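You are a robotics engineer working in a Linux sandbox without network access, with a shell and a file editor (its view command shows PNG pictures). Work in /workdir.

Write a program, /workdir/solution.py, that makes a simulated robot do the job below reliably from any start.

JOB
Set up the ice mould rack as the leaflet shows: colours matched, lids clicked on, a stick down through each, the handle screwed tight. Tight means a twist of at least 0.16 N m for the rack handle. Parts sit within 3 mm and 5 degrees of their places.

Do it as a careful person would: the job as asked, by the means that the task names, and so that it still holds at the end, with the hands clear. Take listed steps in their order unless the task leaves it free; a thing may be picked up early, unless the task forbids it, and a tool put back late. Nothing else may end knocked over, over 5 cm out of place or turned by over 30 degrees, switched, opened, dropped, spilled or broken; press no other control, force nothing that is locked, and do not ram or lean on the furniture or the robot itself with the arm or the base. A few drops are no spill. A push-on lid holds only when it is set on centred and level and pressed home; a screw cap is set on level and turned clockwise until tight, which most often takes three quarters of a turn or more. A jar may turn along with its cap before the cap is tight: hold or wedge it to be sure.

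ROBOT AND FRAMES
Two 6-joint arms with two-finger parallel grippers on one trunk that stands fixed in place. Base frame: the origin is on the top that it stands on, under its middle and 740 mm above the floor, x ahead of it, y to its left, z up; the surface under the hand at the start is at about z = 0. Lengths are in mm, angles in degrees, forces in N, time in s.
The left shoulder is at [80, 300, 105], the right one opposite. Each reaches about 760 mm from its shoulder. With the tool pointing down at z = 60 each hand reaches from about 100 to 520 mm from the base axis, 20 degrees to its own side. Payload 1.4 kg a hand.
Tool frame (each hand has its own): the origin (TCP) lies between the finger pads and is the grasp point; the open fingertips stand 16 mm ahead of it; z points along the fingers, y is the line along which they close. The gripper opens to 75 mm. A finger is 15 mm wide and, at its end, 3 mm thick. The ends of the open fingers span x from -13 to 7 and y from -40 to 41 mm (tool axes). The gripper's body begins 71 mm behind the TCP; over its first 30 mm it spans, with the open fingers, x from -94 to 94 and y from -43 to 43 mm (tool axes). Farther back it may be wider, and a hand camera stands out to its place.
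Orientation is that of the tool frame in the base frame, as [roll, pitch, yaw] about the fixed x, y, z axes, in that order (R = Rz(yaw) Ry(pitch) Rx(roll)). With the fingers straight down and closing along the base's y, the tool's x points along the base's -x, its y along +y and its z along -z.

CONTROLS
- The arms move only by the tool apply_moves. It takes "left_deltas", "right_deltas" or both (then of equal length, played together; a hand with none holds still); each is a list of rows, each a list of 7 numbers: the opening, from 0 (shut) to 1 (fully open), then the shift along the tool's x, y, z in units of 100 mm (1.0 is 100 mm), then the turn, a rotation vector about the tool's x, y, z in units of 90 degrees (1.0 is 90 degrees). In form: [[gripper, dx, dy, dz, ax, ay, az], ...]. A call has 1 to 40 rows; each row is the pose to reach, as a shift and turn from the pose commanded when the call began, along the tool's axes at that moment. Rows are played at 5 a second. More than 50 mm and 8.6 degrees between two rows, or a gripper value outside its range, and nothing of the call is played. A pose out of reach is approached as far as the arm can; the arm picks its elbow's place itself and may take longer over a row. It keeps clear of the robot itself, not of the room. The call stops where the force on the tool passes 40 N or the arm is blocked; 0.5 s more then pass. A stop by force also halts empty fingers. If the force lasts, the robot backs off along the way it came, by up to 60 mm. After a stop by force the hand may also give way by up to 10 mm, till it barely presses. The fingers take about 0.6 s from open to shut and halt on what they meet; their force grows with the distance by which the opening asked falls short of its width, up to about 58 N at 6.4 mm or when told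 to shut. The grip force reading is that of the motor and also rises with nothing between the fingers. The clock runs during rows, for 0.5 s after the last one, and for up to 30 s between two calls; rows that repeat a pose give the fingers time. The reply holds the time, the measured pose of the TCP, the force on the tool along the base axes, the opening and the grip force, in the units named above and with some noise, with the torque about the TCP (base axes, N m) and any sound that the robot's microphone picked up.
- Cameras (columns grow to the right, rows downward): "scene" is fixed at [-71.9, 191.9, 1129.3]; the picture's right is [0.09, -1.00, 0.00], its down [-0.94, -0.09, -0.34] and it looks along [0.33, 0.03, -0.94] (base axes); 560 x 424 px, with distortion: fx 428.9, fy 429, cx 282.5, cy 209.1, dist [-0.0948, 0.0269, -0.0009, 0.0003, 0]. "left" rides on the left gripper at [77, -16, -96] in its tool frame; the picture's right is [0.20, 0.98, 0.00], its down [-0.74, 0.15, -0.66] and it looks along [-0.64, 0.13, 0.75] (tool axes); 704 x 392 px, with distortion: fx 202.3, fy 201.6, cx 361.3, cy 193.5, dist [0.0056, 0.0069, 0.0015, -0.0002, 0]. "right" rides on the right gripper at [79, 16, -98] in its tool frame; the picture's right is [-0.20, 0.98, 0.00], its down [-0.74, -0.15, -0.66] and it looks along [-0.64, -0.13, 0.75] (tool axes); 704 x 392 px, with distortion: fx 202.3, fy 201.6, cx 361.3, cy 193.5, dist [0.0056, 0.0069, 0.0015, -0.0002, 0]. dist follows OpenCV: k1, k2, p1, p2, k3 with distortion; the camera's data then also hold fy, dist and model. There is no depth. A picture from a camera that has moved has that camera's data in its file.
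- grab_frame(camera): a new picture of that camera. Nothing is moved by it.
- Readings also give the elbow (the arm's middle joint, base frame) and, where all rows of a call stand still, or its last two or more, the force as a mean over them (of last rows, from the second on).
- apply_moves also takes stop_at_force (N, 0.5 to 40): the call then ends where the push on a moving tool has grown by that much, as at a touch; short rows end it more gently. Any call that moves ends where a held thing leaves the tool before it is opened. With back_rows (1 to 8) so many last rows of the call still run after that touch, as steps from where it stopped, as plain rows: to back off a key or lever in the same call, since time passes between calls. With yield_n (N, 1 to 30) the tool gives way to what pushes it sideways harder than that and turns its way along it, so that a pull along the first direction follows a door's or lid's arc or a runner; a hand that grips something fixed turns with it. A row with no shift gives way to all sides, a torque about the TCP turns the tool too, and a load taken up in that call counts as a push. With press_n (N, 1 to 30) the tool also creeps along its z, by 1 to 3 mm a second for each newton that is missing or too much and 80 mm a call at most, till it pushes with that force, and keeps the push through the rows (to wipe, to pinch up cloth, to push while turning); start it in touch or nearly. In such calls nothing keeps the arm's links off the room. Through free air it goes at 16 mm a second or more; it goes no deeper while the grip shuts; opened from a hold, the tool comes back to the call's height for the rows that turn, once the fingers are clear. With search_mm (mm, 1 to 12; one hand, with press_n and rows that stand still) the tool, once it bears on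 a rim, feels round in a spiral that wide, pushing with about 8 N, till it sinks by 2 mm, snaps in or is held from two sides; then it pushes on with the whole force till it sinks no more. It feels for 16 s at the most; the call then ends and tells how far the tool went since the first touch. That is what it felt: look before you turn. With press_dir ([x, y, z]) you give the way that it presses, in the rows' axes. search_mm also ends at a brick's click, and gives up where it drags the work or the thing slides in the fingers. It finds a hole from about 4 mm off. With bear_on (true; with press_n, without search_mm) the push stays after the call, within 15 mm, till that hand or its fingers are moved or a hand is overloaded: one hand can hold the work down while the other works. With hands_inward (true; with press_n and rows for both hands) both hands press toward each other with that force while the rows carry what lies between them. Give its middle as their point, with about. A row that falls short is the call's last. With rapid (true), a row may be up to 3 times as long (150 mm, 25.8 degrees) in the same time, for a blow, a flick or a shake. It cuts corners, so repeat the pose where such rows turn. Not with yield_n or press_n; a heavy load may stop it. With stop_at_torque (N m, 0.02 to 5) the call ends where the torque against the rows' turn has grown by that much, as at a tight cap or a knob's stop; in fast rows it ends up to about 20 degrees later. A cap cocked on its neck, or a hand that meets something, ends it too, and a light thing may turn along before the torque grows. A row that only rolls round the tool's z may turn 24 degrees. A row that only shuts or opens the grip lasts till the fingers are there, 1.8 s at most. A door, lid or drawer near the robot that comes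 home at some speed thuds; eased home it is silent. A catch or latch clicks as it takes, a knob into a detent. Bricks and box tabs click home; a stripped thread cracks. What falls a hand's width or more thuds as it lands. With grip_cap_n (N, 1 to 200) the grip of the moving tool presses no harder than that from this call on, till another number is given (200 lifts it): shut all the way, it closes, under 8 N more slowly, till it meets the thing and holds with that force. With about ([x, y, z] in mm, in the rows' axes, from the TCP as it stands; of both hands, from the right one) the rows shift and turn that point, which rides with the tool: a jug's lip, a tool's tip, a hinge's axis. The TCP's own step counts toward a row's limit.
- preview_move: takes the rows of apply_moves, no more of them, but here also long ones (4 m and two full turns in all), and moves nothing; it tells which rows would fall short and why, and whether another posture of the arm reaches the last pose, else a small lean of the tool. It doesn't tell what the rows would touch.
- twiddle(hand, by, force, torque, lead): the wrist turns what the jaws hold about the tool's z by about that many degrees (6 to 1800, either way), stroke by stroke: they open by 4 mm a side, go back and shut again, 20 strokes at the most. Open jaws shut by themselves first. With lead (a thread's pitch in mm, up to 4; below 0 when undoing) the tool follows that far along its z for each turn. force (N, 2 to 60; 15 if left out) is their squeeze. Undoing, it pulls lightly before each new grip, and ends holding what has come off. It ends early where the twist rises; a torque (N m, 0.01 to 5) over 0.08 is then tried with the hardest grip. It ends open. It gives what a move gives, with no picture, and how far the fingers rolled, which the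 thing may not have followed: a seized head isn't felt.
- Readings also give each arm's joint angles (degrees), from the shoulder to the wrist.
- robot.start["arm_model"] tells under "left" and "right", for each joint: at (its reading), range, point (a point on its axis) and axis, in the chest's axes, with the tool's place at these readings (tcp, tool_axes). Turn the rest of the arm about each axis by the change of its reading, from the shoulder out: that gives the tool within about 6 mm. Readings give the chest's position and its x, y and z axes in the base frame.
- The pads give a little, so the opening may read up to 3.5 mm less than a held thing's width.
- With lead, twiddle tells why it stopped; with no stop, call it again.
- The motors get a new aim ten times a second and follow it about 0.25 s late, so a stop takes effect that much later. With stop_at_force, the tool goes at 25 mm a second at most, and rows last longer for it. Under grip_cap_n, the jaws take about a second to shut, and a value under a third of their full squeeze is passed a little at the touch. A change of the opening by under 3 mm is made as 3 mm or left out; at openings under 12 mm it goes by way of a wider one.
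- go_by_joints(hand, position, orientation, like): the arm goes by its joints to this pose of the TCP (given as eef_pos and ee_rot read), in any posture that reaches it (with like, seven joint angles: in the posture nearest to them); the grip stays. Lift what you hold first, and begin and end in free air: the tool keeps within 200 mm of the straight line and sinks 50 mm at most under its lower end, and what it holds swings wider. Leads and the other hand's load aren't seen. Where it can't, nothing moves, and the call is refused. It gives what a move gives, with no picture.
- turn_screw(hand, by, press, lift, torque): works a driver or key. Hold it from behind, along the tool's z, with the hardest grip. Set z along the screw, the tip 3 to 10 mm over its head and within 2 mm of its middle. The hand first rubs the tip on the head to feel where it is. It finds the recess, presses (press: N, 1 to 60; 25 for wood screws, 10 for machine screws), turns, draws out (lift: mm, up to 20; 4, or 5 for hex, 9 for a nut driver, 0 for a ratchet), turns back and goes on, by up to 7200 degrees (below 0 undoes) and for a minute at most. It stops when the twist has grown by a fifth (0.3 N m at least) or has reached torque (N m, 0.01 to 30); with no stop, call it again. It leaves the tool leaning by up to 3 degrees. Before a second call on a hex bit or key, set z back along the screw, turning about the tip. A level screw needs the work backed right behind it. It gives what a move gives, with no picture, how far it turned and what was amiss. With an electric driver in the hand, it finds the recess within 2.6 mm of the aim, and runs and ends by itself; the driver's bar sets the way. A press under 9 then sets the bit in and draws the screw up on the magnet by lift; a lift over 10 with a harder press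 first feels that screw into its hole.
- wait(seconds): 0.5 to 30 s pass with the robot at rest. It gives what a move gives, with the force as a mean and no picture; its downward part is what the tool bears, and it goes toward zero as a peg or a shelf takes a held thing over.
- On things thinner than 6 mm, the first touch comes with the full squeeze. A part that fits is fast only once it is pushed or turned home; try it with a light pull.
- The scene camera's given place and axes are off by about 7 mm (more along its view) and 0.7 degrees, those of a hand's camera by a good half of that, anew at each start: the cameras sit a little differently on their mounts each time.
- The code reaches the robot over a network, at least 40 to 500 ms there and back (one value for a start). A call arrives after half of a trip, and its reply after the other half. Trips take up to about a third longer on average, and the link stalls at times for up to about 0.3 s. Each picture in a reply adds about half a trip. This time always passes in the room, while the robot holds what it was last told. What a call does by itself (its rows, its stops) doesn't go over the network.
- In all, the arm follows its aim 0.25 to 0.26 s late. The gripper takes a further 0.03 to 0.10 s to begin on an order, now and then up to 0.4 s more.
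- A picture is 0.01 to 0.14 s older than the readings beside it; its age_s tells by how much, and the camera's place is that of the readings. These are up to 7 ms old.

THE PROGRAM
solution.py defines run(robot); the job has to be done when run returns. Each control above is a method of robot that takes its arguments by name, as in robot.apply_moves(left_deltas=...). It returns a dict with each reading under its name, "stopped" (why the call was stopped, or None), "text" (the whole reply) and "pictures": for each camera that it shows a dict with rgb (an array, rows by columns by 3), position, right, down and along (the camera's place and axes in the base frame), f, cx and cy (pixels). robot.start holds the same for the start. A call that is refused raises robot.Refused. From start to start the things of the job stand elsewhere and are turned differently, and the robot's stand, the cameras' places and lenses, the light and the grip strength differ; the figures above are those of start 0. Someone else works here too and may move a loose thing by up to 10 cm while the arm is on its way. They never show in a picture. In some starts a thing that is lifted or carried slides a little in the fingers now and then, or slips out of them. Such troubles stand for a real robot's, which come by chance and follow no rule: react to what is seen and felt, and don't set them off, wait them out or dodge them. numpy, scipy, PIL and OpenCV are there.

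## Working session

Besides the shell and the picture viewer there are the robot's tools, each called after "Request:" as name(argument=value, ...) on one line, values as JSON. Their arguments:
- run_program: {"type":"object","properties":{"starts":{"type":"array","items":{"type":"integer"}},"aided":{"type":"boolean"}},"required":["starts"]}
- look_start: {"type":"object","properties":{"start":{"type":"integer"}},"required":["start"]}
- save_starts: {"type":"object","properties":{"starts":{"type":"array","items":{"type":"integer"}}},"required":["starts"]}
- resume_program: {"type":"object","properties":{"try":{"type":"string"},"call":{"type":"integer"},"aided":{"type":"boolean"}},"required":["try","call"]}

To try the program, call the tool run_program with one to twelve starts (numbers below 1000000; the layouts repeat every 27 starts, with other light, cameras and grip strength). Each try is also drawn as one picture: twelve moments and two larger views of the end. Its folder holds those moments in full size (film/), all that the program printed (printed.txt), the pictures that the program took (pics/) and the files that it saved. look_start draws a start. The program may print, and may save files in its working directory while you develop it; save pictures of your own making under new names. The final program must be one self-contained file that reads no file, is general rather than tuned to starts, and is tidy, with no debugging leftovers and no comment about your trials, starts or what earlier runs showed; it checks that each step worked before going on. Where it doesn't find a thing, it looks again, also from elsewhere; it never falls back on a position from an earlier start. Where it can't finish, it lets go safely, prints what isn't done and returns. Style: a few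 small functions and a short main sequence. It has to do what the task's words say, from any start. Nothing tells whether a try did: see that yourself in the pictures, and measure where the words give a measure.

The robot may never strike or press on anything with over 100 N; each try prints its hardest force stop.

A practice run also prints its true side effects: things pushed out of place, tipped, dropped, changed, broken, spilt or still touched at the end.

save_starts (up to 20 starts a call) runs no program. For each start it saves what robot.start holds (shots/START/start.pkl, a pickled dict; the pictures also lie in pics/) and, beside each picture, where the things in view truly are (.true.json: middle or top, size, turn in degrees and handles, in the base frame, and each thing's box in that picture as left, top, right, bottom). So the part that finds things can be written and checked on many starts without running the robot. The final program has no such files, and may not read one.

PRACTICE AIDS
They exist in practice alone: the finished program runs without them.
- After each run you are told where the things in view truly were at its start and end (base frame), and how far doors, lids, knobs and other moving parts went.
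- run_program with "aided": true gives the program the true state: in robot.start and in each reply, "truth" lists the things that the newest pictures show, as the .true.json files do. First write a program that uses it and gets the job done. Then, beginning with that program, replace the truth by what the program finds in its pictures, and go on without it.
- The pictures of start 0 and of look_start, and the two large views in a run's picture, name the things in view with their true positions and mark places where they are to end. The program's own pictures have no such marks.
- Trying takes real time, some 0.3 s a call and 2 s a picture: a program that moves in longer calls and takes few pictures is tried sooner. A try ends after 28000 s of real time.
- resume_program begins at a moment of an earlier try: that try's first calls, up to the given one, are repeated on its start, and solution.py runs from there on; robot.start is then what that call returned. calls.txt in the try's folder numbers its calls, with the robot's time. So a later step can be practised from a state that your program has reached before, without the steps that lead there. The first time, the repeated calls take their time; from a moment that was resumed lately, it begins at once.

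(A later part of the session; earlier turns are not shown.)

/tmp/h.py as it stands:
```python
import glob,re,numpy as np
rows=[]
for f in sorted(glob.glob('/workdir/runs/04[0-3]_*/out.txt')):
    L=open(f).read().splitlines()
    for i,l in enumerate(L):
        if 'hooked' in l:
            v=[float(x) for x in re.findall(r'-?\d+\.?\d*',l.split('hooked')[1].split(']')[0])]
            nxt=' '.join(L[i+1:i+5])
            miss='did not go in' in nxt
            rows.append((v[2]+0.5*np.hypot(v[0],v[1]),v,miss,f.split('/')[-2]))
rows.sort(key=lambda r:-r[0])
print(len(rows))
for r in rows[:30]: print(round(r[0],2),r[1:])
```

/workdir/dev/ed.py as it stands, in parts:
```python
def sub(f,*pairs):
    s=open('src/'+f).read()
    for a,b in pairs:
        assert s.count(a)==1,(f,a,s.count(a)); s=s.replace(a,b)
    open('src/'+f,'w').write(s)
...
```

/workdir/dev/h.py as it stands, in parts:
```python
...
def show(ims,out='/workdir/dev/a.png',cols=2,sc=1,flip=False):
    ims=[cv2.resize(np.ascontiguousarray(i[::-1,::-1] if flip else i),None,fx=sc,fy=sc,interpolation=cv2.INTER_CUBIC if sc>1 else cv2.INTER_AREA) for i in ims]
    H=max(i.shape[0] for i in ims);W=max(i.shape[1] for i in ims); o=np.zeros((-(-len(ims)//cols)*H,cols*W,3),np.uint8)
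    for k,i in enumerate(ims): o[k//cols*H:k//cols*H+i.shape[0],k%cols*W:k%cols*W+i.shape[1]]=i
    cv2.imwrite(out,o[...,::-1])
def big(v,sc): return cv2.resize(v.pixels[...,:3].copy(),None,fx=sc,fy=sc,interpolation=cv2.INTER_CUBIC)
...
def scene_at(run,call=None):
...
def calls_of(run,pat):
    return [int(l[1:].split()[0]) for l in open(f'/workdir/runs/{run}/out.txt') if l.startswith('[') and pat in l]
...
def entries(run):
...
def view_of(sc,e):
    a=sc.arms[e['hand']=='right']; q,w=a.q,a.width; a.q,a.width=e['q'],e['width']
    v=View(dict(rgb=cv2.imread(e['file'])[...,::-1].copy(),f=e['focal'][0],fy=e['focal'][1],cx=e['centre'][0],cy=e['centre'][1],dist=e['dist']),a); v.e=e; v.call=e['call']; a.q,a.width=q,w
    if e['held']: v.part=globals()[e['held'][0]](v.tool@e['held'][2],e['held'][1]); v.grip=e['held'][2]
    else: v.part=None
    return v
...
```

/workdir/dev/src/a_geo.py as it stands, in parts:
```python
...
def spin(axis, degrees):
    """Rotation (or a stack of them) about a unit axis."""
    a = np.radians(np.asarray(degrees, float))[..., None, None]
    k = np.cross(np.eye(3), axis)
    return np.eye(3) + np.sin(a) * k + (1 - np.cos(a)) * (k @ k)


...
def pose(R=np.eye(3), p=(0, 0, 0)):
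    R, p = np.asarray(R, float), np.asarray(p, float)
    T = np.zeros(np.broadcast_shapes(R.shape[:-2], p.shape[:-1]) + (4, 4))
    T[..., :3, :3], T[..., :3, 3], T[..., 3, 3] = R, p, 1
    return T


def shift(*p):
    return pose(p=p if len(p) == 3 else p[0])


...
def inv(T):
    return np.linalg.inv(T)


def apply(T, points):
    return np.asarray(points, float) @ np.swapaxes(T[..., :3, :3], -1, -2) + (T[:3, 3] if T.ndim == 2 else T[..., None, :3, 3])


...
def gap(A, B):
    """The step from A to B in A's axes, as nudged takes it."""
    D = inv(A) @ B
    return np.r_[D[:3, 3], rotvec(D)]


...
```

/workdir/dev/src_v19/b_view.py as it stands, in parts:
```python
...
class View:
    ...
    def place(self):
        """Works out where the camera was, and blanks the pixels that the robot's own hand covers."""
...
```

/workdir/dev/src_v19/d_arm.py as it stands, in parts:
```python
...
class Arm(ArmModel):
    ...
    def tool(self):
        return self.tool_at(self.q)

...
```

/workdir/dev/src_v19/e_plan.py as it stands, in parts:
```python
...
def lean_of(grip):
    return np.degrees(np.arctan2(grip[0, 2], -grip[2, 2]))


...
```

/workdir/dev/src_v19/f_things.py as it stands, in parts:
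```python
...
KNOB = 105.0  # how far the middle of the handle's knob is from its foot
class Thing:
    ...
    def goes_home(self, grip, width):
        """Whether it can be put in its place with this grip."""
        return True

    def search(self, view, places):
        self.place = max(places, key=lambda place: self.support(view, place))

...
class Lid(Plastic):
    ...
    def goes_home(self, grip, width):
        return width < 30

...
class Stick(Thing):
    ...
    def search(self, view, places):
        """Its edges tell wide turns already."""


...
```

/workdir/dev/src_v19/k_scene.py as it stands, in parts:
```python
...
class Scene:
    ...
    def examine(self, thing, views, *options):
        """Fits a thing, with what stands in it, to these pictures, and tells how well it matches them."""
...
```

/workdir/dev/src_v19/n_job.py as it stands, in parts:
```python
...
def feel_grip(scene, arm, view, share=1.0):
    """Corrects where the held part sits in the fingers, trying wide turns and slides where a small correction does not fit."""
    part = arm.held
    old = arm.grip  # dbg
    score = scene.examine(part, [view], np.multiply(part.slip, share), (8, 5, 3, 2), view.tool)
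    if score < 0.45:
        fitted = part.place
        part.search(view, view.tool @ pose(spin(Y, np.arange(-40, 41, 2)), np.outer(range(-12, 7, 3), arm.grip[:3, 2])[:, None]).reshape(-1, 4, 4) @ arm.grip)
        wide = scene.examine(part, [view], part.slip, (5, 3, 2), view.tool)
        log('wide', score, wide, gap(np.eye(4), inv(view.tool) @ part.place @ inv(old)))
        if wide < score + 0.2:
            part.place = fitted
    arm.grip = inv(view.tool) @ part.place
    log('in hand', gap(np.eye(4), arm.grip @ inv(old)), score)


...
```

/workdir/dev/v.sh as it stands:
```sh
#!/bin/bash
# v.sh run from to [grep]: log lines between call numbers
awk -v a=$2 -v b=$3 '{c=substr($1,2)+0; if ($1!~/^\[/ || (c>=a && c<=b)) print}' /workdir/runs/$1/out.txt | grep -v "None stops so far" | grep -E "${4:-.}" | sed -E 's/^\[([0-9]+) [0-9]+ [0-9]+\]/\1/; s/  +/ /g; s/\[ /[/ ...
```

```bash
cd /workdir/dev; cat t154.py; ls /workdir/runs/053_start274/pics | tail -40 | tr '\n' ' '; W=190 ./v.sh 053_start274 884 1100 | head -30; grep -E "^(76[0-9]|77[3-9]|79[0-5]) " /workdir/runs/053_start274/moves.txt | cut -c1-130
```

```text
from h import *
run='050_start241'; E=entries(run); ims=[]
for e in E:
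    if 364<=e['call']<=470:
        sc=scene_at(run,e['call']); v=view_of(sc,e); im=big(v,1); cv2.putText(im,str(e['call'])+e['hand'][0],(5,35),0,1.3,(255,255,255),3)
        ims.append(im)
show(ims,cols=3,sc=.8)
770_left.json 770_left.png 772_left.json 772_left.png 779_left.json 779_left.png 795_left.json 795_left.png 797_left.json 797_left.png 813_left.json 813_left.png 823_left.json 823_left.png 825_left.json 825_left.png 834_left.json 834_left.png 836_left.json 836_left.png 852_left.json 852_left.png 866_left.json 866_left.png 880_left.json 880_left.png 882_left.json 882_left.png 895_left.json 895_left.png 897_left.json 897_left.png 908_left.json 908_left.png 924_left.json 924_left.png 926_left.json 926_left.png 939_left.json 939_left.png 884 in hand [0.6 -0.2 -0.8 -0.2 4.1 0.1] 0.91
884 rack near [-0.3 -0.8 0. -0. 0. 0.1] 0.83
884 truly [291.3 238.7 180.7] 
890 fed 68.00 [0. 1. 68.1] [1.7 -0.2 1.1]
891 fed 63.00 [-1. -0.6 62.9] [1.4 -0.1 0.4]
892 fed 58.00 [0.6 0.6 57.1] [0.4 -0.7 1.5]
893 fed 53.00 [-0.8 1.4 53.7] [2.5 0.7 1.6]
894 fed 48.00 [0.8 1.5 53.4] [-0.8 0.3 3.6]
894 on stud 53.41 
894 strokes 47 135
902 turn 90 0.09 0.75 [-1.2 0.8 -1.6] [-2.2 -1.1 4.3] 30.40
918 turn 234 0.08 0.85 [-1.1 0.7 -1.8] [-2.2 -0.2 4.4] 30.30
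934 turn 378 0.08 0.65 [-1. 0.8 -1.8] [-3.5 -0.4 4.9] 30.30
950 turn 522 0.06 0.85 [-1.5 0.2 -2. ] [-1.6 1. 5.1] 30.30
966 turn 666 0.01 1.01 [-1.4 -0.1 -2.2] [-1.4 0.2 5.8] 30.30
982 turn 810 0.09 0.66 [-1.3 0.5 -2.2] [-2.9 0.8 3.9] 30.10
998 turn 954 0.06 1.02 [-0.9 1. -2.6] [-3.8 -0.4 5.6] 30.10
1014 turn 1098 0.07 0.87 [-1.1 0.6 -2.4] [-0.8 0.4 5.1] 30.10
1030 turn 1242 0.00 1.07 [-1.6 0.2 -3. ] [-1. -0.7 6.8] 30.10
1046 turn 1386 0.05 0.77 [-1.3 0.8 -3.6] [-1.7 -0.4 3.8] 30.10
1053 turn 1422 0.19 0.94 [-0.9 1.8 -2.5] [-0.6 -1.1 6.1] 30.10
1055 turn 1426 0.19 1.44 [-0.7 1.8 -2.2] [0.7 -2.2 5.6] 30.10
1056 turn 1428 0.27 1.81 [-0.7 1.7 -2.2] [0.1 -1. 6.6] 30.10
1057 turn 1430 0.29 1.83 [-0.6 1.9 -2.2] [0.2 -2.8 7.3] 30.10
1058 turn 1432 0.24 1.75 [-0.7 1.9 -2.1] [1.6 -1.5 5.1] 30.10
1059 turn 1434 0.30 2.03 [-0.5 1.8 -2.4] [0.8 -2.4 5.9] 30.10
1060 turn 1436 0.33 1.90 [-0.6 1.9 -2.2] [1.5 -2.6 6.1] 30.10
1061 turn 1438 0.32 1.76 [-0.6 1.7 -2.3] [-0.2 -1.2 7.6] 30.10
1062 turn 1440 0.27 1.78 [-0.5 1.9 -2.5] [-0.6 -2.6 7.3] 30.10
1063 turn 1442 0.37 2.04 [-0.6 1.7 -2.5] [-0.7 -1.8 5.5] 30.10
761 l 4 [290.5 193.6 188.3] q [ 23.4 -19.8   0.  108.5  61.9  88.1   0.4] F [-1.6  2.3 -1.2] w 30.3
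762 l 1 [290.6 193.1 183.4] q [ 23.5 -20.1   0.  109.8  60.8  88.    0.4] F [ 1.5 -0.7  1.8] w 30.3
763 l 1 [290.3 194.  178.8] q [ 23.4 -20.6   0.  111.3  59.6  88.    0.4] F [ 1.2 -0.6  0.9] w 30.3
764 l 1 [289.6 192.2 174.2] q [ 23.8 -21.    0.  112.6  58.5  88.2   0.8] F [1.8 0.1 1.2] w 30.3
765 l 1 [289.8 193.  167.3] q [ 23.6 -21.    0.  114.1  57.4  88.1   0.4] F [ 1.2 -1.6  0.9] w 30.3
766 l 1 [289.6 192.8 163.7] q [ 23.7 -21.1   0.  115.   56.6  88.2   0.7] F [ 0.8 -0.8  0.6] w 30.3
767 l 3 [290.2 192.7 189.7] q [ 23.6 -19.7   0.  108.   62.2  88.1   0.7] F [-0.7  1.2 -2.3] w 30.3
768 l 3 [290.3 192.6 189.8] q [ 23.7 -19.7   0.  108.   62.2  88.1   0.7] F [-0.8  0.3 -1.6] w 30.3
769 l 16 [257.3 179.  189.7] q [ 42.5 -15.1   0.  103.4  79.   91.7 -62.3] F [ 1.1 -0.6  2.2] w 30.3
773 l 4 [289.  194.5 189.9] q [ 23.5 -21.4   0.  109.5  61.   88.2   0.4] F [-2.2  0.7 -3.7] w 30.3
774 l 3 [288.9 194.3 190.1] q [ 23.6 -21.3   0.  109.4  61.1  88.2   0.4] F [ 1.4  0.2 -0.3] w 30.3
775 l 3 [288.5 193.8 190.3] q [ 23.4 -21.3   0.  109.4  61.1  87.8   0.6] F [-0.2  0.  -1.7] w 30.3
776 l 1 [288.2 193.4 189.8] q [ 23.6 -22.4   0.  110.6  59.9  88.    0.6] F [1.3 0.4 3.4] w 30.3
777 l 1 [293.  192.9 188.4] q [ 23.3 -22.7   0.  111.6  58.   88.    0.6] F [ 0.7 -0.7  5.5] w 30.4
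778 l 1 [292.5 193.6 190.2] q [ 23.2 -22.2   0.  110.6  59.1  87.9   0.4] F [-0.7 -0.7 -0.4] w 30.4
779 l 3 [292.5 193.6 190.3] q [ 23.2 -22.2   0.  110.5  59.1  88.    0.4] F [-0.2 -0.1 -2.4] w 30.4
790 l 1 [284.  195.9 180.5] q [ 23.6 -25.6   0.  115.2  56.7  88.3   0.8] F [ 0.9 -0.3  1.4] w 30.4
791 l 1 [284.1 194.7 176.3] q [ 23.4 -25.8   0.  116.4  55.6  87.5   0.6] F [ 1.1 -0.3  1.4] w 30.4
792 l 1 [283.6 194.3 170.5] q [ 23.8 -26.1   0.  117.8  54.6  87.9   0.8] F [1.8 0.  1.1] w 30.4
793 l 1 [284.2 195.3 166.3] q [ 23.5 -26.4   0.  119.   53.5  87.8   0.7] F [1.4 0.2 1.3] w 30.4
794 l 1 [284.5 195.8 160.7] q [ 23.3 -26.6   0.  120.5  52.3  87.8   0.6] F [ 1.7 -1.5  1.1] w 30.4
795 l 3 [283.4 195.8 191.8] q [ 23.4 -25.1   0.  112.2  59.2  87.7   0.7] F [-1.2  0.5 -2.7] w 30.4
```

```bash
cd /workdir/dev; cat > t155.py <<'X'
from h import *
import sys
run='053_start274'; E=entries(run); ims=[]
for e in E:
    if e['call'] in (743,745,760,770,772,781,783,798,812,869,871,884):
        sc=scene_at(run,e['call']); v=view_of(sc,e); im=big(v,2)[60:700,380:1100].copy(); cv2.putText(im,str(e['call'])+e['hand'][0],(5,35),0,1.3,(255,255,255),3)
        ims.append(im)
show(ims,cols=4,sc=.66)
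X
python3 t155.py; cat h.py | head -60
```

```text
"""offline harness"""
import pickle,sys,glob,json,time,os
for f in sorted(glob.glob('/workdir/dev/src/[a-w]_*.py')): exec(compile(open(f).read(),f,'exec'))
np.set_printoptions(precision=2,suppress=True,linewidth=200)
def read_pose(o,h):
    r,p,y=o[h+'_ee_rot']; return pose(spin(Z,y)@spin(Y,p)@spin(X,r),o[h+'_eef_pos'])
def load(run):
    d=pickle.load(open(f'/workdir/runs/{run}/log.pkl','rb')); st=d['start']; arms={}
    for h in ('left','right'):
        a=ArmModel([60,300 if h=='left' else -300,105],read_pose(st,h),inv(read_pose(st,h))@camera_pose(st['pictures'][h])); a.hand=h; a.casts=[]; a.wood=np.ones(1); arms[h]=a
    views=[]
    for e in d['log']:
        a=arms[e['cam']]; a.q=inverse(a.base,e['T']); a.width=e['grip']; v=View(e['pic'],a); v.tag=e['tag']; v.e=e; views.append(v)
    return st,arms,views
def show(ims,out='/workdir/dev/a.png',cols=2,sc=1,flip=False):
    ims=[cv2.resize(np.ascontiguousarray(i[::-1,::-1] if flip else i),None,fx=sc,fy=sc,interpolation=cv2.INTER_CUBIC if sc>1 else cv2.INTER_AREA) for i in ims]
    H=max(i.shape[0] for i in ims);W=max(i.shape[1] for i in ims); o=np.zeros((-(-len(ims)//cols)*H,cols*W,3),np.uint8)
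    for k,i in enumerate(ims): o[k//cols*H:k//cols*H+i.shape[0],k%cols*W:k%cols*W+i.shape[1]]=i
    cv2.imwrite(out,o[...,::-1])
def big(v,sc): return cv2.resize(v.pixels[...,:3].copy(),None,fx=sc,fy=sc,interpolation=cv2.INTER_CUBIC)
def dots(im,uv,c=(255,255,0),sc=1,r=0):
    for p in np.reshape(uv,(-1,2)):
        if np.isfinite(p).all() and abs(p).max()<5000: cv2.circle(im,tuple(np.int32(np.round((p+.5)*sc-.5)).tolist()),r,c,-1)
RUNS7=[f'007_start{s}' for s in (1,2,3,6,8,11,14,15,16,17,21,24)]
def truth(s):
    out={}
    for f in glob.glob(f'/workdir/shots/{s}/pics/*.true.json'):
        for t in json.load(open(f))['things']: out[(t['name'],tuple(t['centre']))]=t
    return list(out.values())
def loaded(run):
    st,arms,V=load(run); E,rack=pickle.load(open(f'/workdir/runs/{run}/cal.pkl','rb'))
    for h,a in arms.items(): a.errors=E[h]
    for v in V: v.place()
    return st,arms,V,rack
def state(run):
    d=pickle.load(open(f'/workdir/runs/{run}/state.pkl','rb')); arms={}
    for h in ('left','right'):
        a=Arm.__new__(Arm); a.held=None; a.__dict__.update(d['arms'][h]); arms[h]=a
    files=[f for f in sorted(glob.glob(f'/workdir/runs/{run}/pics/*.png'),key=lambda f:int(os.path.basename(f).split('_')[0])) if 'scene' not in f and not os.path.basename(f).startswith('000')]
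    files=files[len(files)-len(d['views']):]; V=[]
    for e,f in zip(d['views'],files):
        a=arms[e['hand']]; assert e['hand'] in f; q,w=a.q,a.width; a.q,a.width=e['q'],e['width']
        v=View(dict(rgb=cv2.imread(f)[...,::-1].copy(),f=e['focal'][0],fy=e['focal'][1],cx=e['centre'][0],cy=e['centre'][1],dist=e['dist']),a); v.e=e; v.call=e['call']; V.append(v); a.q,a.width=q,w
    return d,arms,V
def log(*a): pass
def truths(*a): return ''
import copy as _copy
def scene_at(run,call=None):
    cps=sorted(int(os.path.basename(f)[2:-4]) for f in glob.glob(f'/workdir/runs/{run}/cp*.pkl')); c=cps[-1] if call is None else max([cps[0]]+[k for k in cps if k<=call])
    class Loader(pickle.Unpickler):
        def persistent_load(s,k): return None if k=='robot' else globals()[k]
    sc=Loader(open(f'/workdir/runs/{run}/cp{c}.pkl','rb')).load(); tb=sc.table
    tb.points=tb.CORNER+tb.CELL*grid(*map(range,(*tb.SIZE,tb.LEVELS))); tb.forget(Obstacles(MAST))
    [sc.__dict__.setdefault(k, 0) for k in ('sweeps', 'drawn', 'daring')]
    for t in sc.things: t.__dict__.setdefault('looks', 0); t.__dict__.setdefault('misses', 0)
    for a in sc.arms: a.__dict__.setdefault('squeeze', 20); a.__dict__.setdefault('slipped', False); a.__dict__.setdefault('casts', [])
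    if run in RECAL:
        for a in sc.arms: a.errors=RECAL[run][a.hand].copy()
    return sc
RECAL=pickle.load(open('/workdir/dev/recal.pkl','rb'))
```

View /workdir/dev/a.png

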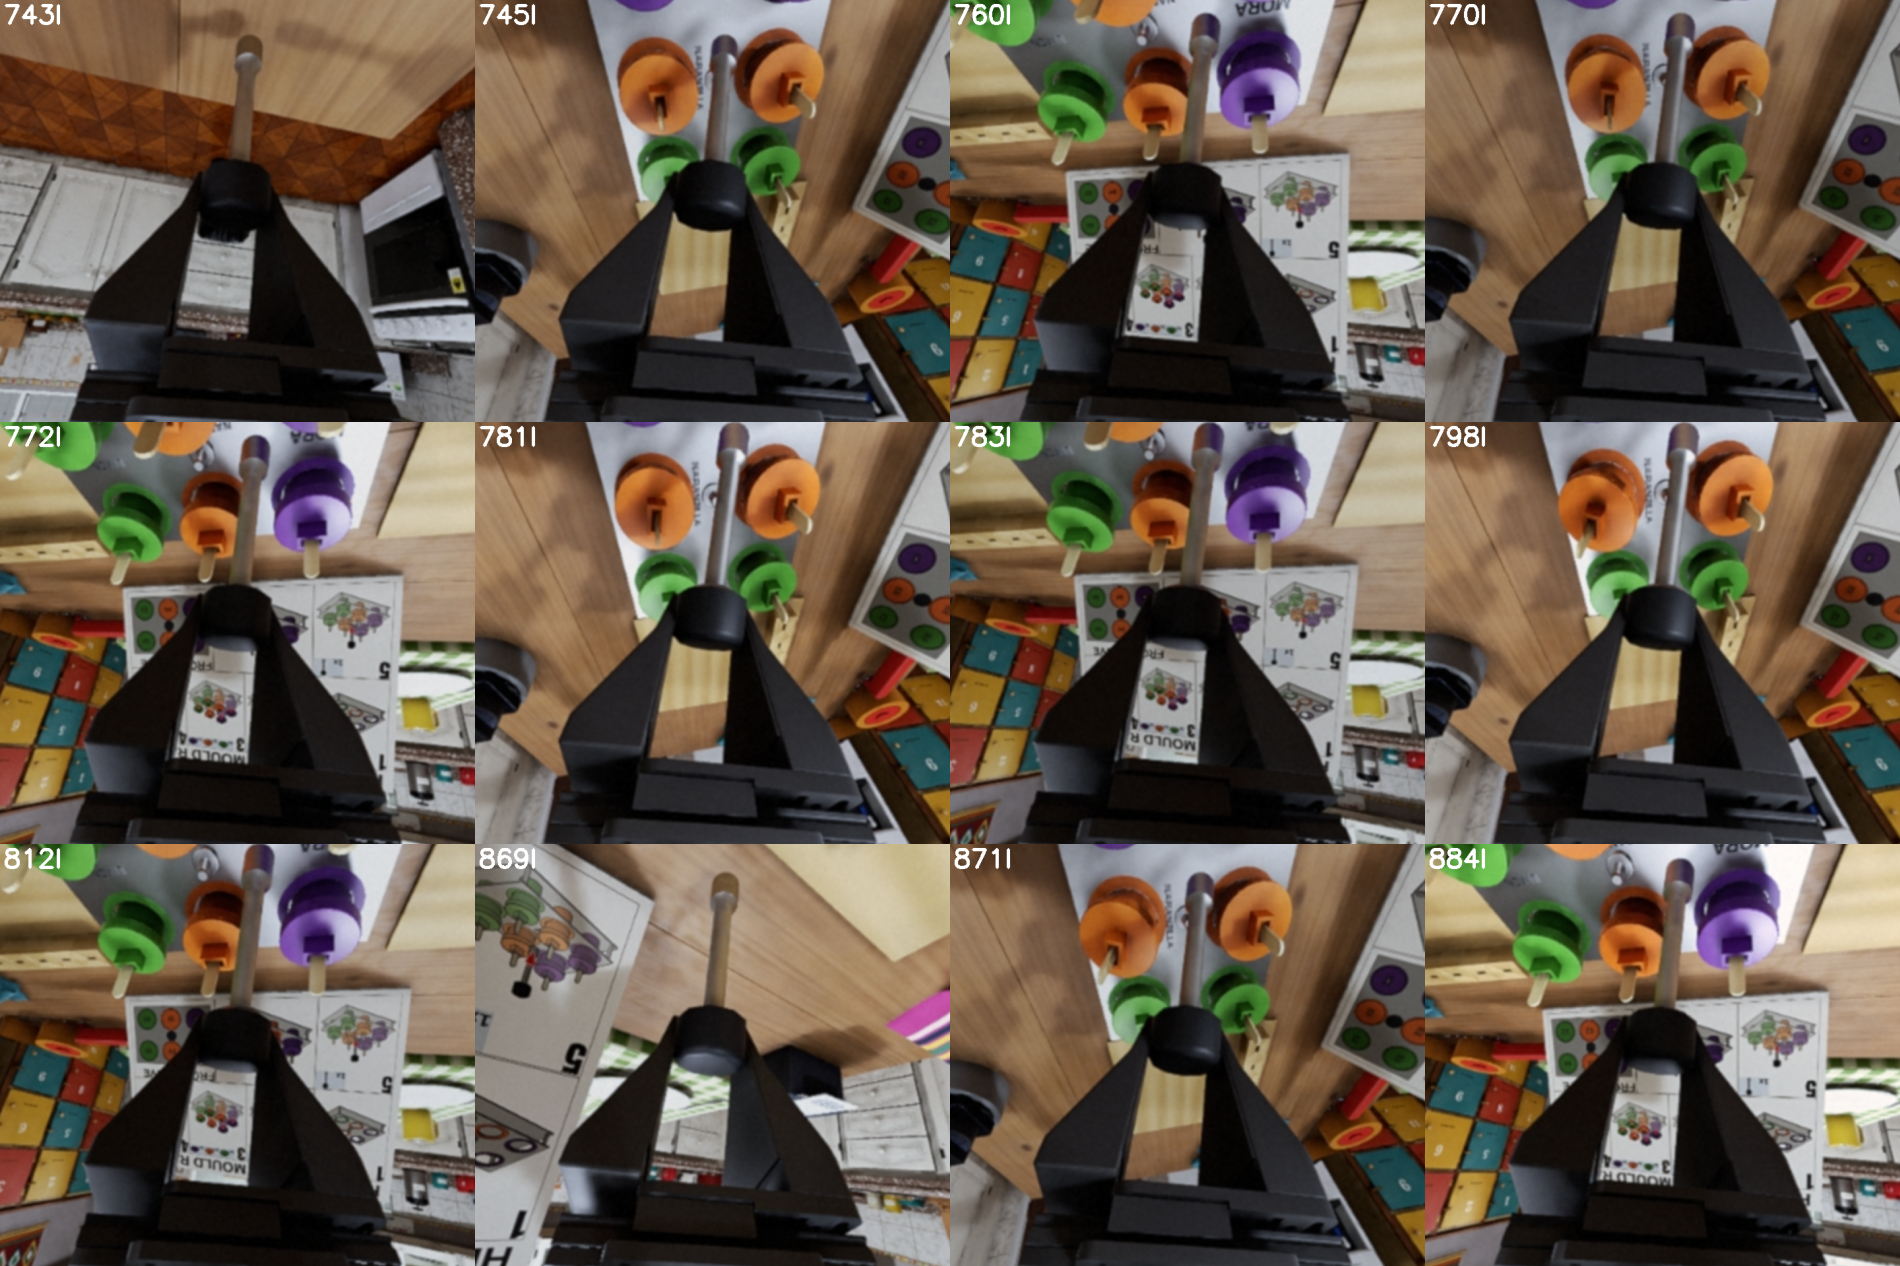

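```bash
cd /workdir/dev; sed -n 28,128p src/f_things.py; sed -n '/def rod_scores/,/^class /p' src/f_things.py | head -40; sed -n 60,80p h.py
```

```text
    def __str__(self):
        return COLOURS[self.colour] + type(self).__name__.lower()

    @classmethod
    def lying(cls, colour, middle, yaw=0.0, tilt=0.0):
        """One that has its middle here and leans by tilt toward yaw."""
        return cls(pose(spin(Z, yaw) @ spin(Y, tilt), middle) @ shift(0, 0, -cls.centre), colour)

    @property
    def middle(self):
        return apply(self.place, self.centre * Z)

    @property
    def tilt(self):
        return tilt_of(self.place)

    def solids(self):
        return [(self.place, solid) for solid in self.bulk]

    def hidden(self, view, points):
        return np.zeros(len(points), bool) if self.others is None else self.others.hide(points, view.eye)

    def marks(self, view, place, reach):
        """Marks on its edges if it had this pose, and how many points of these are in view."""
        marks, step = (np.concatenate(column) for column in zip(*self.edges(view, place, reach)))
        step[self.hidden(view, apply(place, marks[:, :3]))] = np.nan
        marks, count = marks[step > 9], np.isfinite(step).sum()
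        for part, seat in self.riders:
            more, seen = part.marks(view, place @ seat, reach)
            marks, count = np.r_[marks, np.c_[apply(seat, more[:, :3]), more[:, 3:]]], count + seen
        return marks, count

    def refit(self, views, spread=None, reaches=(8, 5, 3, 2), pivot=None, floor=-2):
        """Moves its edges onto those in the pictures, not under the floor. The spread is for a shift and a turn in the pivot's axes."""
        pivot = shift(self.middle) if pivot is None else pivot
        x, relative = np.zeros(6), inv(pivot) @ self.place
        for reach in reaches:
            marks = [(view, found) for view in views if len(found := self.marks(view, self.place, reach)[0]) >= 4]
            if marks:
                x = solve(lambda x: np.concatenate([misses(view, found, nudged(pivot, x) @ relative) for view, found in marks]),
                          self.freedom() if spread is None else spread, reach / 2, x, 2)
                self.place = nudged(pivot, x) @ relative
        sunk = min([0] + [apply(self.place, corners)[:, 2].min() - floor for corners in self.pieces])
        if sunk < 0 and views:
            ray = self.middle - views[0].eye
            self.place = shift(-sunk * ray / min(ray[2], -30)) @ self.place

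    def agreement(self, view):
        """The share of its visible edges that the picture has, when it may be shifted a little."""
        marks, count = self.marks(view, self.place, 3)
        off = misses(view, marks, self.place) - grid(*[np.arange(-2, 2.1, 0.5)] * 2).reshape(-1, 2) @ marks[:, 5:].T
        return ramp(abs(off) - 0.3 * view.scale(self.middle), 1.3, 0.5).sum(1).max() / max(count, self.fewest)

    def likeness(self, views):
        """How well the pictures that show its place agree that it is there, from 0 to 1; None if none does."""
        scores = [ramp(colouring, 0, 0.7) * self.agreement(view) for view in views if (colouring := self.colouring(view)) is not None]
        return np.mean(sorted(scores)[len(scores) // 3:]) if scores else None

    def colouring(self, view):
        """How well its colours fit those in the picture; None if too little of it is in view."""
        return 1.0

    def orient(self, view):
        """Makes out what only a picture from near by shows."""

    def goes_home(self, grip, width):
        """Whether it can be put in its place with this grip."""
        return True

    def search(self, view, places):
        self.place = max(places, key=lambda place: self.support(view, place))

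    def support(self, view, place):
        """How much more of its silhouette would lie on steps in the picture than not, in pixels."""
        _, uv, normal = self.silhouette(view, place, 90)
        lengths = np.linalg.norm(uv - np.roll(uv, 1, 0), axis=1)
        uv = uv + grid((-1.5, 0, 1.5), [0])
        steps = np.linalg.norm(view.colours(uv + 1.2 * normal) - view.colours(uv - 1.2 * normal), axis=-1)
        return np.nansum((ramp(steps, 6, 22) - 0.5) * np.minimum(lengths, np.roll(lengths, -1)), 1).max()

    def silhouette(self, view, place, count):
        """The outlines of its convex pieces, without what lies within another piece."""
        pieces = [outline(view, place, corners, count // (2 if n else 1)) for n, corners in enumerate(self.pieces)]
        points, uv, normal = (np.vstack(column) for column in zip(*pieces))
        keep = np.ones(len(uv), bool)
        for _, rim, out in pieces:
            if len(rim) and len(pieces) > 1:
                keep &= (uv @ out.T - (rim * out).sum(1)).max(1) > -0.5
        return points[keep], uv[keep], normal[keep]

    def tinted(self, view):
        return lambda rgb: np.dstack([rgb, 120 * view.tint(rgb, self.colour)])


class Plastic(Thing):
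    """A mould or a lid."""

    def holes(self):
        return np.flatnonzero(Rack.hole_colours == self.colour)

    def edges(self, view, place, reach):
    def rod_scores(view, places):
        """For each of these poses, how much of the rod is colder in colour than the wood to both sides of it; NaN if it is out of view."""
        axis = apply(places, np.outer(np.arange(36, 88, 5), Z))
        aside = 11 * unit(np.cross(axis - view.eye, places[..., None, :3, 2]))
        rod, flanks = view.at(axis), np.minimum(warmth(view.at(axis - aside)), warmth(view.at(axis + aside)))
        scores = ramp(greyness(rod), 0, 0.5) * ramp(flanks - np.maximum(warmth(rod), 0), 0.1, 0.35)
        seen = np.isfinite(scores).sum(-1)
        return np.where(seen > 5, np.nansum(scores, -1) / np.maximum(seen, 1), np.nan)

    def colouring(self, view):
        score = (self.rod_scores(view, self.place) if self.middle[2] < 45 else 1) * greyness(view.at(self.middle + circle(7, n=6))).mean()
        return score if np.isfinite(score) and not self.hidden(view, self.middle[None]).any() else None


class Holder(Thing):
RECAL=pickle.load(open('/workdir/dev/recal.pkl','rb'))
def calls_of(run,pat):
    return [int(l[1:].split()[0]) for l in open(f'/workdir/runs/{run}/out.txt') if l.startswith('[') and pat in l]
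def before(run,call):
    sc=scene_at(run,call-1); return sc,view_of(sc,[e for e in entries(run) if e['call']<=call][-1])
def entries(run):
    out=[]
    with open(f'/workdir/runs/{run}/views.pkl','rb') as f:
        while True:
            try: out.append(pickle.load(f))
            except EOFError: break
    files=[f for f in sorted(glob.glob(f'/workdir/runs/{run}/pics/*.png'),key=lambda f:int(os.path.basename(f).split('_')[0])) if 'scene' not in f and not os.path.basename(f).startswith('000')]
    files=files[len(files)-len(out):]
    for e,f in zip(out,files): assert e['hand'] in f; e['file']=f
    return out
def view_of(sc,e):
    a=sc.arms[e['hand']=='right']; q,w=a.q,a.width; a.q,a.width=e['q'],e['width']
    v=View(dict(rgb=cv2.imread(e['file'])[...,::-1].copy(),f=e['focal'][0],fy=e['focal'][1],cx=e['centre'][0],cy=e['centre'][1],dist=e['dist']),a); v.e=e; v.call=e['call']; a.q,a.width=q,w
    if e['held']: v.part=globals()[e['held'][0]](v.tool@e['held'][2],e['held'][1]); v.grip=e['held'][2]
    else: v.part=None
    return v
```

```bash
cd /workdir/runs; for d in 04[6-9]_* 05[013]_*; do [ -f $d/out.txt ] && awk -v d=${d#*start} '/FELT handle/{f=1; next} f&&/in hand/{sub(/^\[[0-9 ]+\] in hand /,""); gsub(/  +/," "); h=$0; f=0; g=1} g&&/on stud/{print d, h, "stud", $6; g=0}' $d/out.txt; done | awk '{print}' | cut -c1-80 | awk '{s=$(NF-2); n++; if ($NF<49.5||$NF>56.5||s<0.7) print} END {print n, "in all"}'; grep -c "handle did not go in" 04[6-9]_*/out.txt 05[013]_*/out.txt | grep -v ":0"
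```

```text
219 [ 0.3 -0.1 -1.1 0. -0.1 -0. ] 0.52 stud 53.52
238 [ 0.3 -0.2 -0.7 0. 0.8 -0. ] 0.67 stud 52.75
254 [ 0. -0.1 -0.6 -0.2 2.1 0.1] 0.62 stud 54.47
274 [-1.4 0.3 1.9 -0.8 0.9 0.4] 0.61 stud 48.91
274 [ 0.4 0.1 -0.4 -0.2 0.1 0.1] 0.62 stud 46.40
60 in all
053_start274/out.txt:6
```

```bash
cd /workdir/dev; cat > t156.py <<'X'
from h import *
import sys
def fit(sc,v,part,share):
    return sc.examine(part,[v],np.multiply(part.slip,share),(8,5,3,2),v.tool)
runs=[os.path.basename(d) for p in sys.argv[1:] for d in sorted(glob.glob(f'/workdir/runs/{p}')) if os.path.exists(d+'/views.pkl')]
for run in runs:
    try: E=entries(run)
    except Exception as ex: print(run,'skip'); continue
    near=set(calls_of(run,'rack near')); inh=set(calls_of(run,'in hand'))
    for e in E:
        if e['held'] and e['held'][0]=='Handle' and e['call'] in inh and -45<lean_of(e['held'][2])<0:
            sc=scene_at(run,e['call']); v=view_of(sc,e); sc.things=[t for t in sc.things if not isinstance(t,Handle)]
            share=0.4 if e['call'] in near else 1
            p=v.part; s=fit(sc,v,p,share); A=inv(v.tool)@p.place
            knob=apply(v.grip,KNOB*Z)
            t0=time.time()
            places=v.tool@shift(knob)@pose(spin(Y,np.arange(-10,11,1.)))@shift(-knob)@v.grip
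            p.search(v,places); turn=gap(np.eye(4),inv(v.tool)@p.place@inv(v.grip))[4]
            w=sc.examine(p,[v],np.multiply(p.slip,share),(5,3,2),v.tool); B=inv(v.tool)@p.place
            d=(B-A)[:3,3]
            if abs(w-s)>0.08 or np.linalg.norm(d)>2 or s<0.7: print(run,e['call'],'near' if share<1 else 'far ',f'{s:.2f} {w:.2f} turn {turn:.0f}','A',(A-v.grip)[:3,3].round(1),'B',(B-v.grip)[:3,3].round(1),flush=True)
X
(python3 t156.py '053_*' '051_*' > /tmp/o1.txt 2>&1 & python3 t156.py '050_*' '049_*' '048_*' > /tmp/o2.txt 2>&1; wait); cat /tmp/o1.txt /tmp/o2.txt
```

```text
053_start274 760 near 0.61 0.93 turn 7 A [-0.   1.9  1.1] B [11.3  0.3 -6.7]
053_start274 770 far  0.65 0.95 turn 7 A [0.1 0.4 1.4] B [11.3 -1.7 -7.5]
053_start274 772 near 0.73 0.89 turn 7 A [-0.  -0.  -0.1] B [11.3 -1.9 -8.3]
053_start274 781 far  0.71 0.91 turn 10 A [ 5.4 -0.2 -2.9] B [ 17.1  -2.3 -13.2]
053_start274 783 near 0.71 0.84 turn 8 A [ 0.1 -0.1 -0.2] B [11.8 -1.9 -9.6]
053_start274 798 far  0.68 0.93 turn 8 A [-0.2  0.1  0.4] B [11.4 -2.  -9.9]
053_start274 812 near 0.62 0.83 turn 8 A [ 0.4  0.4 -0.5] B [ 12.3  -1.9 -10.1]
053_start274 826 far  0.70 0.95 turn 8 A [ 0.1 -0.3  0.2] B [ 11.9  -2.6 -10.5]
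053_start274 828 near 0.70 0.82 turn 8 A [ 0.2  0.3 -0.3] B [12.  -2.  -9.6]
053_start274 840 far  0.70 0.95 turn 8 A [ 0.1 -0.5  0.1] B [ 11.8  -2.7 -10.5]
053_start274 842 near 0.73 0.85 turn 8 A [ 0.1 -0.1 -0.2] B [11.9 -2.  -9.6]
051_start254 834 near 0.62 0.63 turn 3 A [ 3.3  0.3 -3. ] B [ 3.5  0.4 -2.9]
050_start238 740 near 0.67 0.71 turn 1 A [ 1.8 -0.3 -1.4] B [ 1.8 -0.3 -1.3]
048_start219 913 near 0.53 0.53 turn 1 A [ 0.2 -0.2 -1.1] B [ 0.3 -0.2 -1. ]
```

```bash
cd /workdir/dev; cat > t157.py <<'X'
from h import *
import sys
runs=[os.path.basename(d) for p in sys.argv[1:] for d in sorted(glob.glob(f'/workdir/runs/{p}')) if os.path.exists(d+'/views.pkl')]
n=0
for run in runs:
    try: E=entries(run)
    except Exception as ex: print(run,'skip'); continue
    near=set(calls_of(run,'rack near')); inh=set(calls_of(run,'in hand'))
    for e in E:
        if e['held'] and e['held'][0]=='Handle' and e['call'] in inh and -38<lean_of(e['held'][2])<-6:
            sc=scene_at(run,e['call']); v=view_of(sc,e); sc.things=[t for t in sc.things if not isinstance(t,Handle)]
            share=0.4 if e['call'] in near else 1; n+=1
            p=v.part; s=sc.examine(p,[v],np.multiply(p.slip,share),(8,5,3,2),v.tool); A=inv(v.tool)@p.place
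            p.search(v,v.tool@pose(spin(Y,np.arange(-20,21)))@v.grip)
            w=sc.examine(p,[v],np.multiply(p.slip,share),(8,5,3,2),v.tool); B=inv(v.tool)@p.place
            d=(B-A)[:3,3]
            if abs(w-s)>0.06 or np.linalg.norm(d)>1.2: print(run,e['call'],'near' if share<1 else 'far ',f'{s:.2f} {w:.2f}','A',(A-v.grip)[:3,3].round(1),'B',(B-v.grip)[:3,3].round(1),flush=True)
print(n,'views')
X
(python3 t157.py '053_*' '051_*' '04[45]_*' > /tmp/o1.txt 2>&1 & python3 t157.py '050_*' '049_*' '048_*' '04[67]_*' > /tmp/o2.txt 2>&1; wait); cat /tmp/o1.txt /tmp/o2.txt
```

```text
053_start274 760 near 0.61 0.93 A [-0.   1.9  1.1] B [11.4  0.3 -6.6]
053_start274 770 far  0.65 0.95 A [0.1 0.4 1.4] B [11.3 -1.7 -7.5]
053_start274 772 near 0.73 0.90 A [-0.  -0.  -0.1] B [11.3 -2.  -8.3]
053_start274 781 far  0.71 0.91 A [ 5.4 -0.2 -2.9] B [ 17.1  -2.3 -13.2]
053_start274 783 near 0.71 0.83 A [ 0.1 -0.1 -0.2] B [11.8 -1.9 -9.6]
053_start274 798 far  0.68 0.92 A [-0.2  0.1  0.4] B [11.4 -2.  -9.9]
053_start274 812 near 0.62 0.84 A [ 0.4  0.4 -0.5] B [ 12.3  -1.9 -10.1]
053_start274 826 far  0.70 0.95 A [ 0.1 -0.3  0.2] B [ 11.9  -2.6 -10.5]
053_start274 828 near 0.70 0.82 A [ 0.2  0.3 -0.3] B [12.  -2.  -9.6]
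053_start274 840 far  0.70 0.95 A [ 0.1 -0.5  0.1] B [ 11.8  -2.7 -10.5]
053_start274 842 near 0.73 0.84 A [ 0.1 -0.1 -0.2] B [11.9 -2.  -9.6]
100 views
049_start227 723 near 0.80 0.83 A [ 7.  -0.3 -6.7] B [ 7.2 -0.1 -5.4]
049_start235 751 near 0.84 0.91 A [ 6.6  0.8 -3.1] B [ 7.9  0.8 -3.4]
68 views
```

```bash
cd /workdir/dev; cat > /tmp/e.py <<'X'
from ed import *
sub('n_job.py', ('''    old = arm.grip  # dbg
    score = scene.examine(part, [view], np.multiply(part.slip, share), (8, 5, 3, 2), view.tool)
''', '''    old = arm.grip  # dbg
    if isinstance(part, Handle) and part.goes_home(arm.grip, arm.width):  # a light touch at its foot turns it
        part.search(view, view.tool @ pose(spin(Y, np.arange(-20, 21))) @ arm.grip)
    score = scene.examine(part, [view], np.multiply(part.slip, share), (8, 5, 3, 2), view.tool)
'''))
X
PYTHONPATH=. python3 /tmp/e.py; sed -n '/^class Plastic/,/^class Stick/p' src/f_things.py | cut -c1-170 | head -130; grep -n -A22 "^class Rack" src/f_things.py | cut -c1-170; sed -n '/^def plan_shove/,/^def /p' src/m_ways.py
```

```text
class Plastic(Thing):
    """A mould or a lid."""

    def holes(self):
        return np.flatnonzero(Rack.hole_colours == self.colour)

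    def edges(self, view, place, reach):
        """Steps along its rim, and along its silhouette except where the rim or the rack's colour would mislead."""
        radius, height, sign = self.rim
        eye = unit(apply(inv(place), view.eye) - height * Z)
        all_round = sign < 0 and reach <= 3 and eye[2] > 0.25
        points, uv, normal = self.silhouette(view, place, 64)
        marks, step = edge_marks(view, points, uv, normal, reach, self.tinted(view) if reach > 2 else None)
        if self.hole is not None:
            step[view.tint(view.colours(uv + normal * (reach + 1)), self.colour) > 0.4] = np.nan
        yield marks, np.where(all_round & (points[:, 2] > height - 8), np.nan, step)
        points, uv, normal = outline(view, place, circle(radius, height, 64), 48)
        keep = all_round | (eye[2] > 0.25) & (points @ unit(eye * (1, 1, 0)) > 0.3 * radius)
        marks, step = edge_marks(view, points[keep], uv[keep], normal[keep], reach, brightness, sign)
        yield marks, 1.7 * step

    def colouring(self, view):
        """How much more its inside has its colour than its surroundings do."""
        points, uv, normal = outline(view, self.place, self.pieces[0][::2], 24)
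        seen = ~self.hidden(view, apply(self.place, points))
        if seen.sum() < 8:
            return None
        inward = (uv[seen].mean(0) - uv[seen]) * np.array([0.2, 0.55])[:, None, None]
        *inside, around = view.tint(view.colours(uv[seen] + np.r_[inward, [normal[seen] * (1.5 + 2 * view.scale(self.middle))]]), self.colour)
        if np.isfinite(inside).sum() < 16:
            return None
        return np.nanmean(inside) - (self.hole is None) * np.nansum(around) / max(np.isfinite(around).sum(), 1)


class Mould(Plastic):
    centre, focus, height, rim = 37.0, 37.0, 70.0, (22.8, 70, -1)
    seat, release, rises = 6.0, 8.0, (25, 54)
    slip, patience = [3, 0.7, 2, 1.5, 3, 1.5], 1
    pieces = [np.r_[circle(17.5, -1, 64), circle(24, 70, 64)]]
    bulk = [(0, 0, 17.5, 24.5, 0, 70)]
    balls = beads((0, 0, 14, 22), (0, 0, 58, 28), count=2)
    grasps = ([Grasp(pinch(62, 6, lean), ANY_WAY, 48, 66, 10, abs(lean) / 15) for lean in range(-60, 61, 12)]
              + [Grasp(pinch(50, 10, side * lean), ANY_WAY, 45, 66, 10, lean / 15) for lean in (72, 85, 100, 115, 130) for side in (-1, 1)]
              + [Grasp(pinch(30, 14, side * lean), ANY_WAY, 41, 54, 10, 9) for lean in (75, 90, 105) for side in (-1, 1)])

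    def rests(self, spot, azimuth):
        """How it can be left on a spot of the table: standing, or lying with its mouth sideways or toward the arm."""
        return [shift(spot)] + [self.lying(None, spot + 21 * Z, azimuth + yaw, 84.5).place for yaw in (95, 180, -95)]

    def freedom(self):
        return [20, 20, 4, 0.3, 0.3, 0.01] if self.tilt < 10 else [20, 20, 4, 6, 6, 12]

    def orient(self, view):
        """Turns one that lies end for end, if it fits better so."""
        if self.tilt > 70:
            other = self.lying(self.colour, self.middle, heading(self.place[:3, 2]) + 180, 84.5)
            other.others = self.others
            other.refit([view])
            if (other.likeness([view]) or 0) > (self.likeness([view]) or 0) + 0.08:
                self.place = other.place

    def edges(self, view, place, reach):
        """Seen straight into its mouth, its floor is all that shows how it leans."""
        yield from super().edges(view, place, reach)
        eye = apply(inv(place), view.eye)
        if self.hole is None and np.hypot(*eye[:2]) < 0.25 * eye[2] and eye[2] < 230:
            points, uv, normal = outline(view, place, circle(16, 2, 64), 32)
            marks, step = edge_marks(view, points, uv, normal, reach, lambda rgb: 150 * chroma(rgb) / (rgb.max(-1) + 15), -1)
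            clear = np.hypot(*(points + (eye - points) * self.height / eye[2])[:, :2].T) < 20
            yield marks, np.where(clear & (step > 9), step, np.nan)


class Lid(Plastic):
    """A cap, and on it a boss with a funnel to the slot, which lies along x."""

    centre, focus, height, rim = 10.0, 10.0, 25.0, (27.3, 11, 1)
    seat, release, rises, patience = 68.5, 68.5, (25, 26), 3
    pieces = [drum(27.3, 0, 11), box((-10, -5.8, 11), (10, 5.8, height))]
    bulk = [(0, 0, 27.3, 27.3, 0, 11), (10, 5.8, 0, 0, 11, height)]
    balls = np.c_[circle(22, 6, 12), np.full(12, 8)]
    by_boss = [Grasp(pinch(11 + abs(lean) / 10, 16, lean, turn), EITHER_WAY, width, width + 20, 20, abs(lean) / 10 + turn / 60)
               for lean in range(-40, 31, 10) for turn, width in ((0, 11.5), (90, 20))]
    by_skirt = [Grasp(pinch(3.5 + abs(lean) / 8, 16, lean), ANY_WAY, 54.5, 72, 10, 3 + abs(lean) / 10) for lean in (-40, -25, -10, 10, 25)]
    grasps = by_boss + by_skirt
    home_grasps = by_boss + [NO_GRASP] * len(by_skirt)

    def goes_home(self, grip, width):
        return width < 30

    def rests(self, spot, azimuth):
        return [level_pose(*spot[:2], yaw, spot[2]) for yaw in (0, 45, 90, 135)]

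    def freedom(self):
        return [20, 20, 4, 4, 4, 4 if self.oriented else 0.01]

    def edges(self, view, place, reach):
        yield from super().edges(view, place, reach)
        if self.oriented and reach <= 3:
            for corners in (self.pieces[1], self.pieces[1][1::2]):
                yield edge_marks(view, *outline(view, place, corners, 20), 2)

    def orient(self, view):
        """Turns it so that the boss's top is brighter than the funnel and the surroundings."""
        def frame(half_length, half_width, z):
            return np.r_[grid(np.linspace(-half_length, half_length, 7), (-half_width, half_width), [z]).reshape(-1, 3),
                         grid((-half_length, half_length), (-half_width / 3, half_width / 3), [z]).reshape(-1, 3)]
        zones = np.r_[frame(5, 0.7, self.height - 2), frame(8.7, 4.6, self.height), frame(11.7, 7.4, self.height)]
        weights = np.repeat([-1, 1.6, -0.6], len(zones) // 3)
        places = self.place @ pose(spin(Z, np.arange(0, 180, 4))[:, None], grid(*[np.linspace(-2, 2, 7)] * 2, [0]).reshape(-1, 3))
        scores = np.nan_to_num(np.log(brightness(view.at(apply(places, zones))) + 10) @ weights)
        self.place, self.oriented = places[scores.max(1).argmax(), 24], True
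        self.refit([view], None, (2, 2))


class Stick(Thing):
396:class Rack(Thing):
397-    """Its y runs from the green holes to the purple ones."""
398-
399-    centre, fewest, plate, stud_top, shown_by = 48.0, 60, 43.5, 62.0, Lid
400-    holes = np.array([[x, y, 48.0] for y in (76, 0, -76) for x in (46, -46)])
401-    hole_colours = np.repeat([PURPLE, ORANGE, GREEN], 2)
402-    bulk = [(83, 118, 0, 0, 0, centre), (0, 0, 8, 5, centre, stud_top)]
403-    by_stud = Grasp(pinch(53, 16, 0), ANY_WAY, 8, 24, 30)
404-
405-    def seat_for(self, hole, z):
406-        """The pose of a part in this hole, or on the stud, with its foot so high."""
407-        return self.place @ level_pose(*np.r_[self.holes, [Z]][hole, :2], 90, z)
408-
409-    def holding(self, kind, hole):
410-        """A part of this kind as it will sit in this hole."""
411-        part = kind(self.seat_for(hole, kind.seat))
412-        part.hole = hole
413-        return part
414-
415-    def freedom(self):
416-        return [8, 8, 0.01, 0.01, 0.01, 2]
417-
418-    def edges(self, view, place, reach):
def plan_shove(scene, part):
    """The arm, the tool's pose behind a part, and the shift with which the shut fingers best push it free; or None."""
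    corners, ways = apply(part.place, np.vstack(part.pieces)), []
    for push in pushes(scene, part):
        after, moved = copy(scene), copy(part)
        moved.place, after.things = shift(push) @ part.place, [moved if thing is part else thing for thing in scene.things]
        behind = np.r_[part.middle[:2], min(part.middle[2] - 3, corners[:, 2].min() + 15)] - unit(push) * (((part.middle - corners) @ unit(push)).max() + 10)
        moves = [0 * Z, 45 * Z, push / 2, push, push + 20 * Z, push + 45 * Z]
        for arm in scene.workers:
            costs, tools = accesses(arm, FINGERTIPS, shift(behind), moves, after.obstacles(arm), part.failures)
            if np.isfinite(costs.min()):
                ways.append((costs.min() - np.linalg.norm(push) / 45, arm, tools[costs.argmin()], push))
    return min(ways, key=lambda way: way[0])[1:] if ways else None


def homes(scene, part, holes):
```

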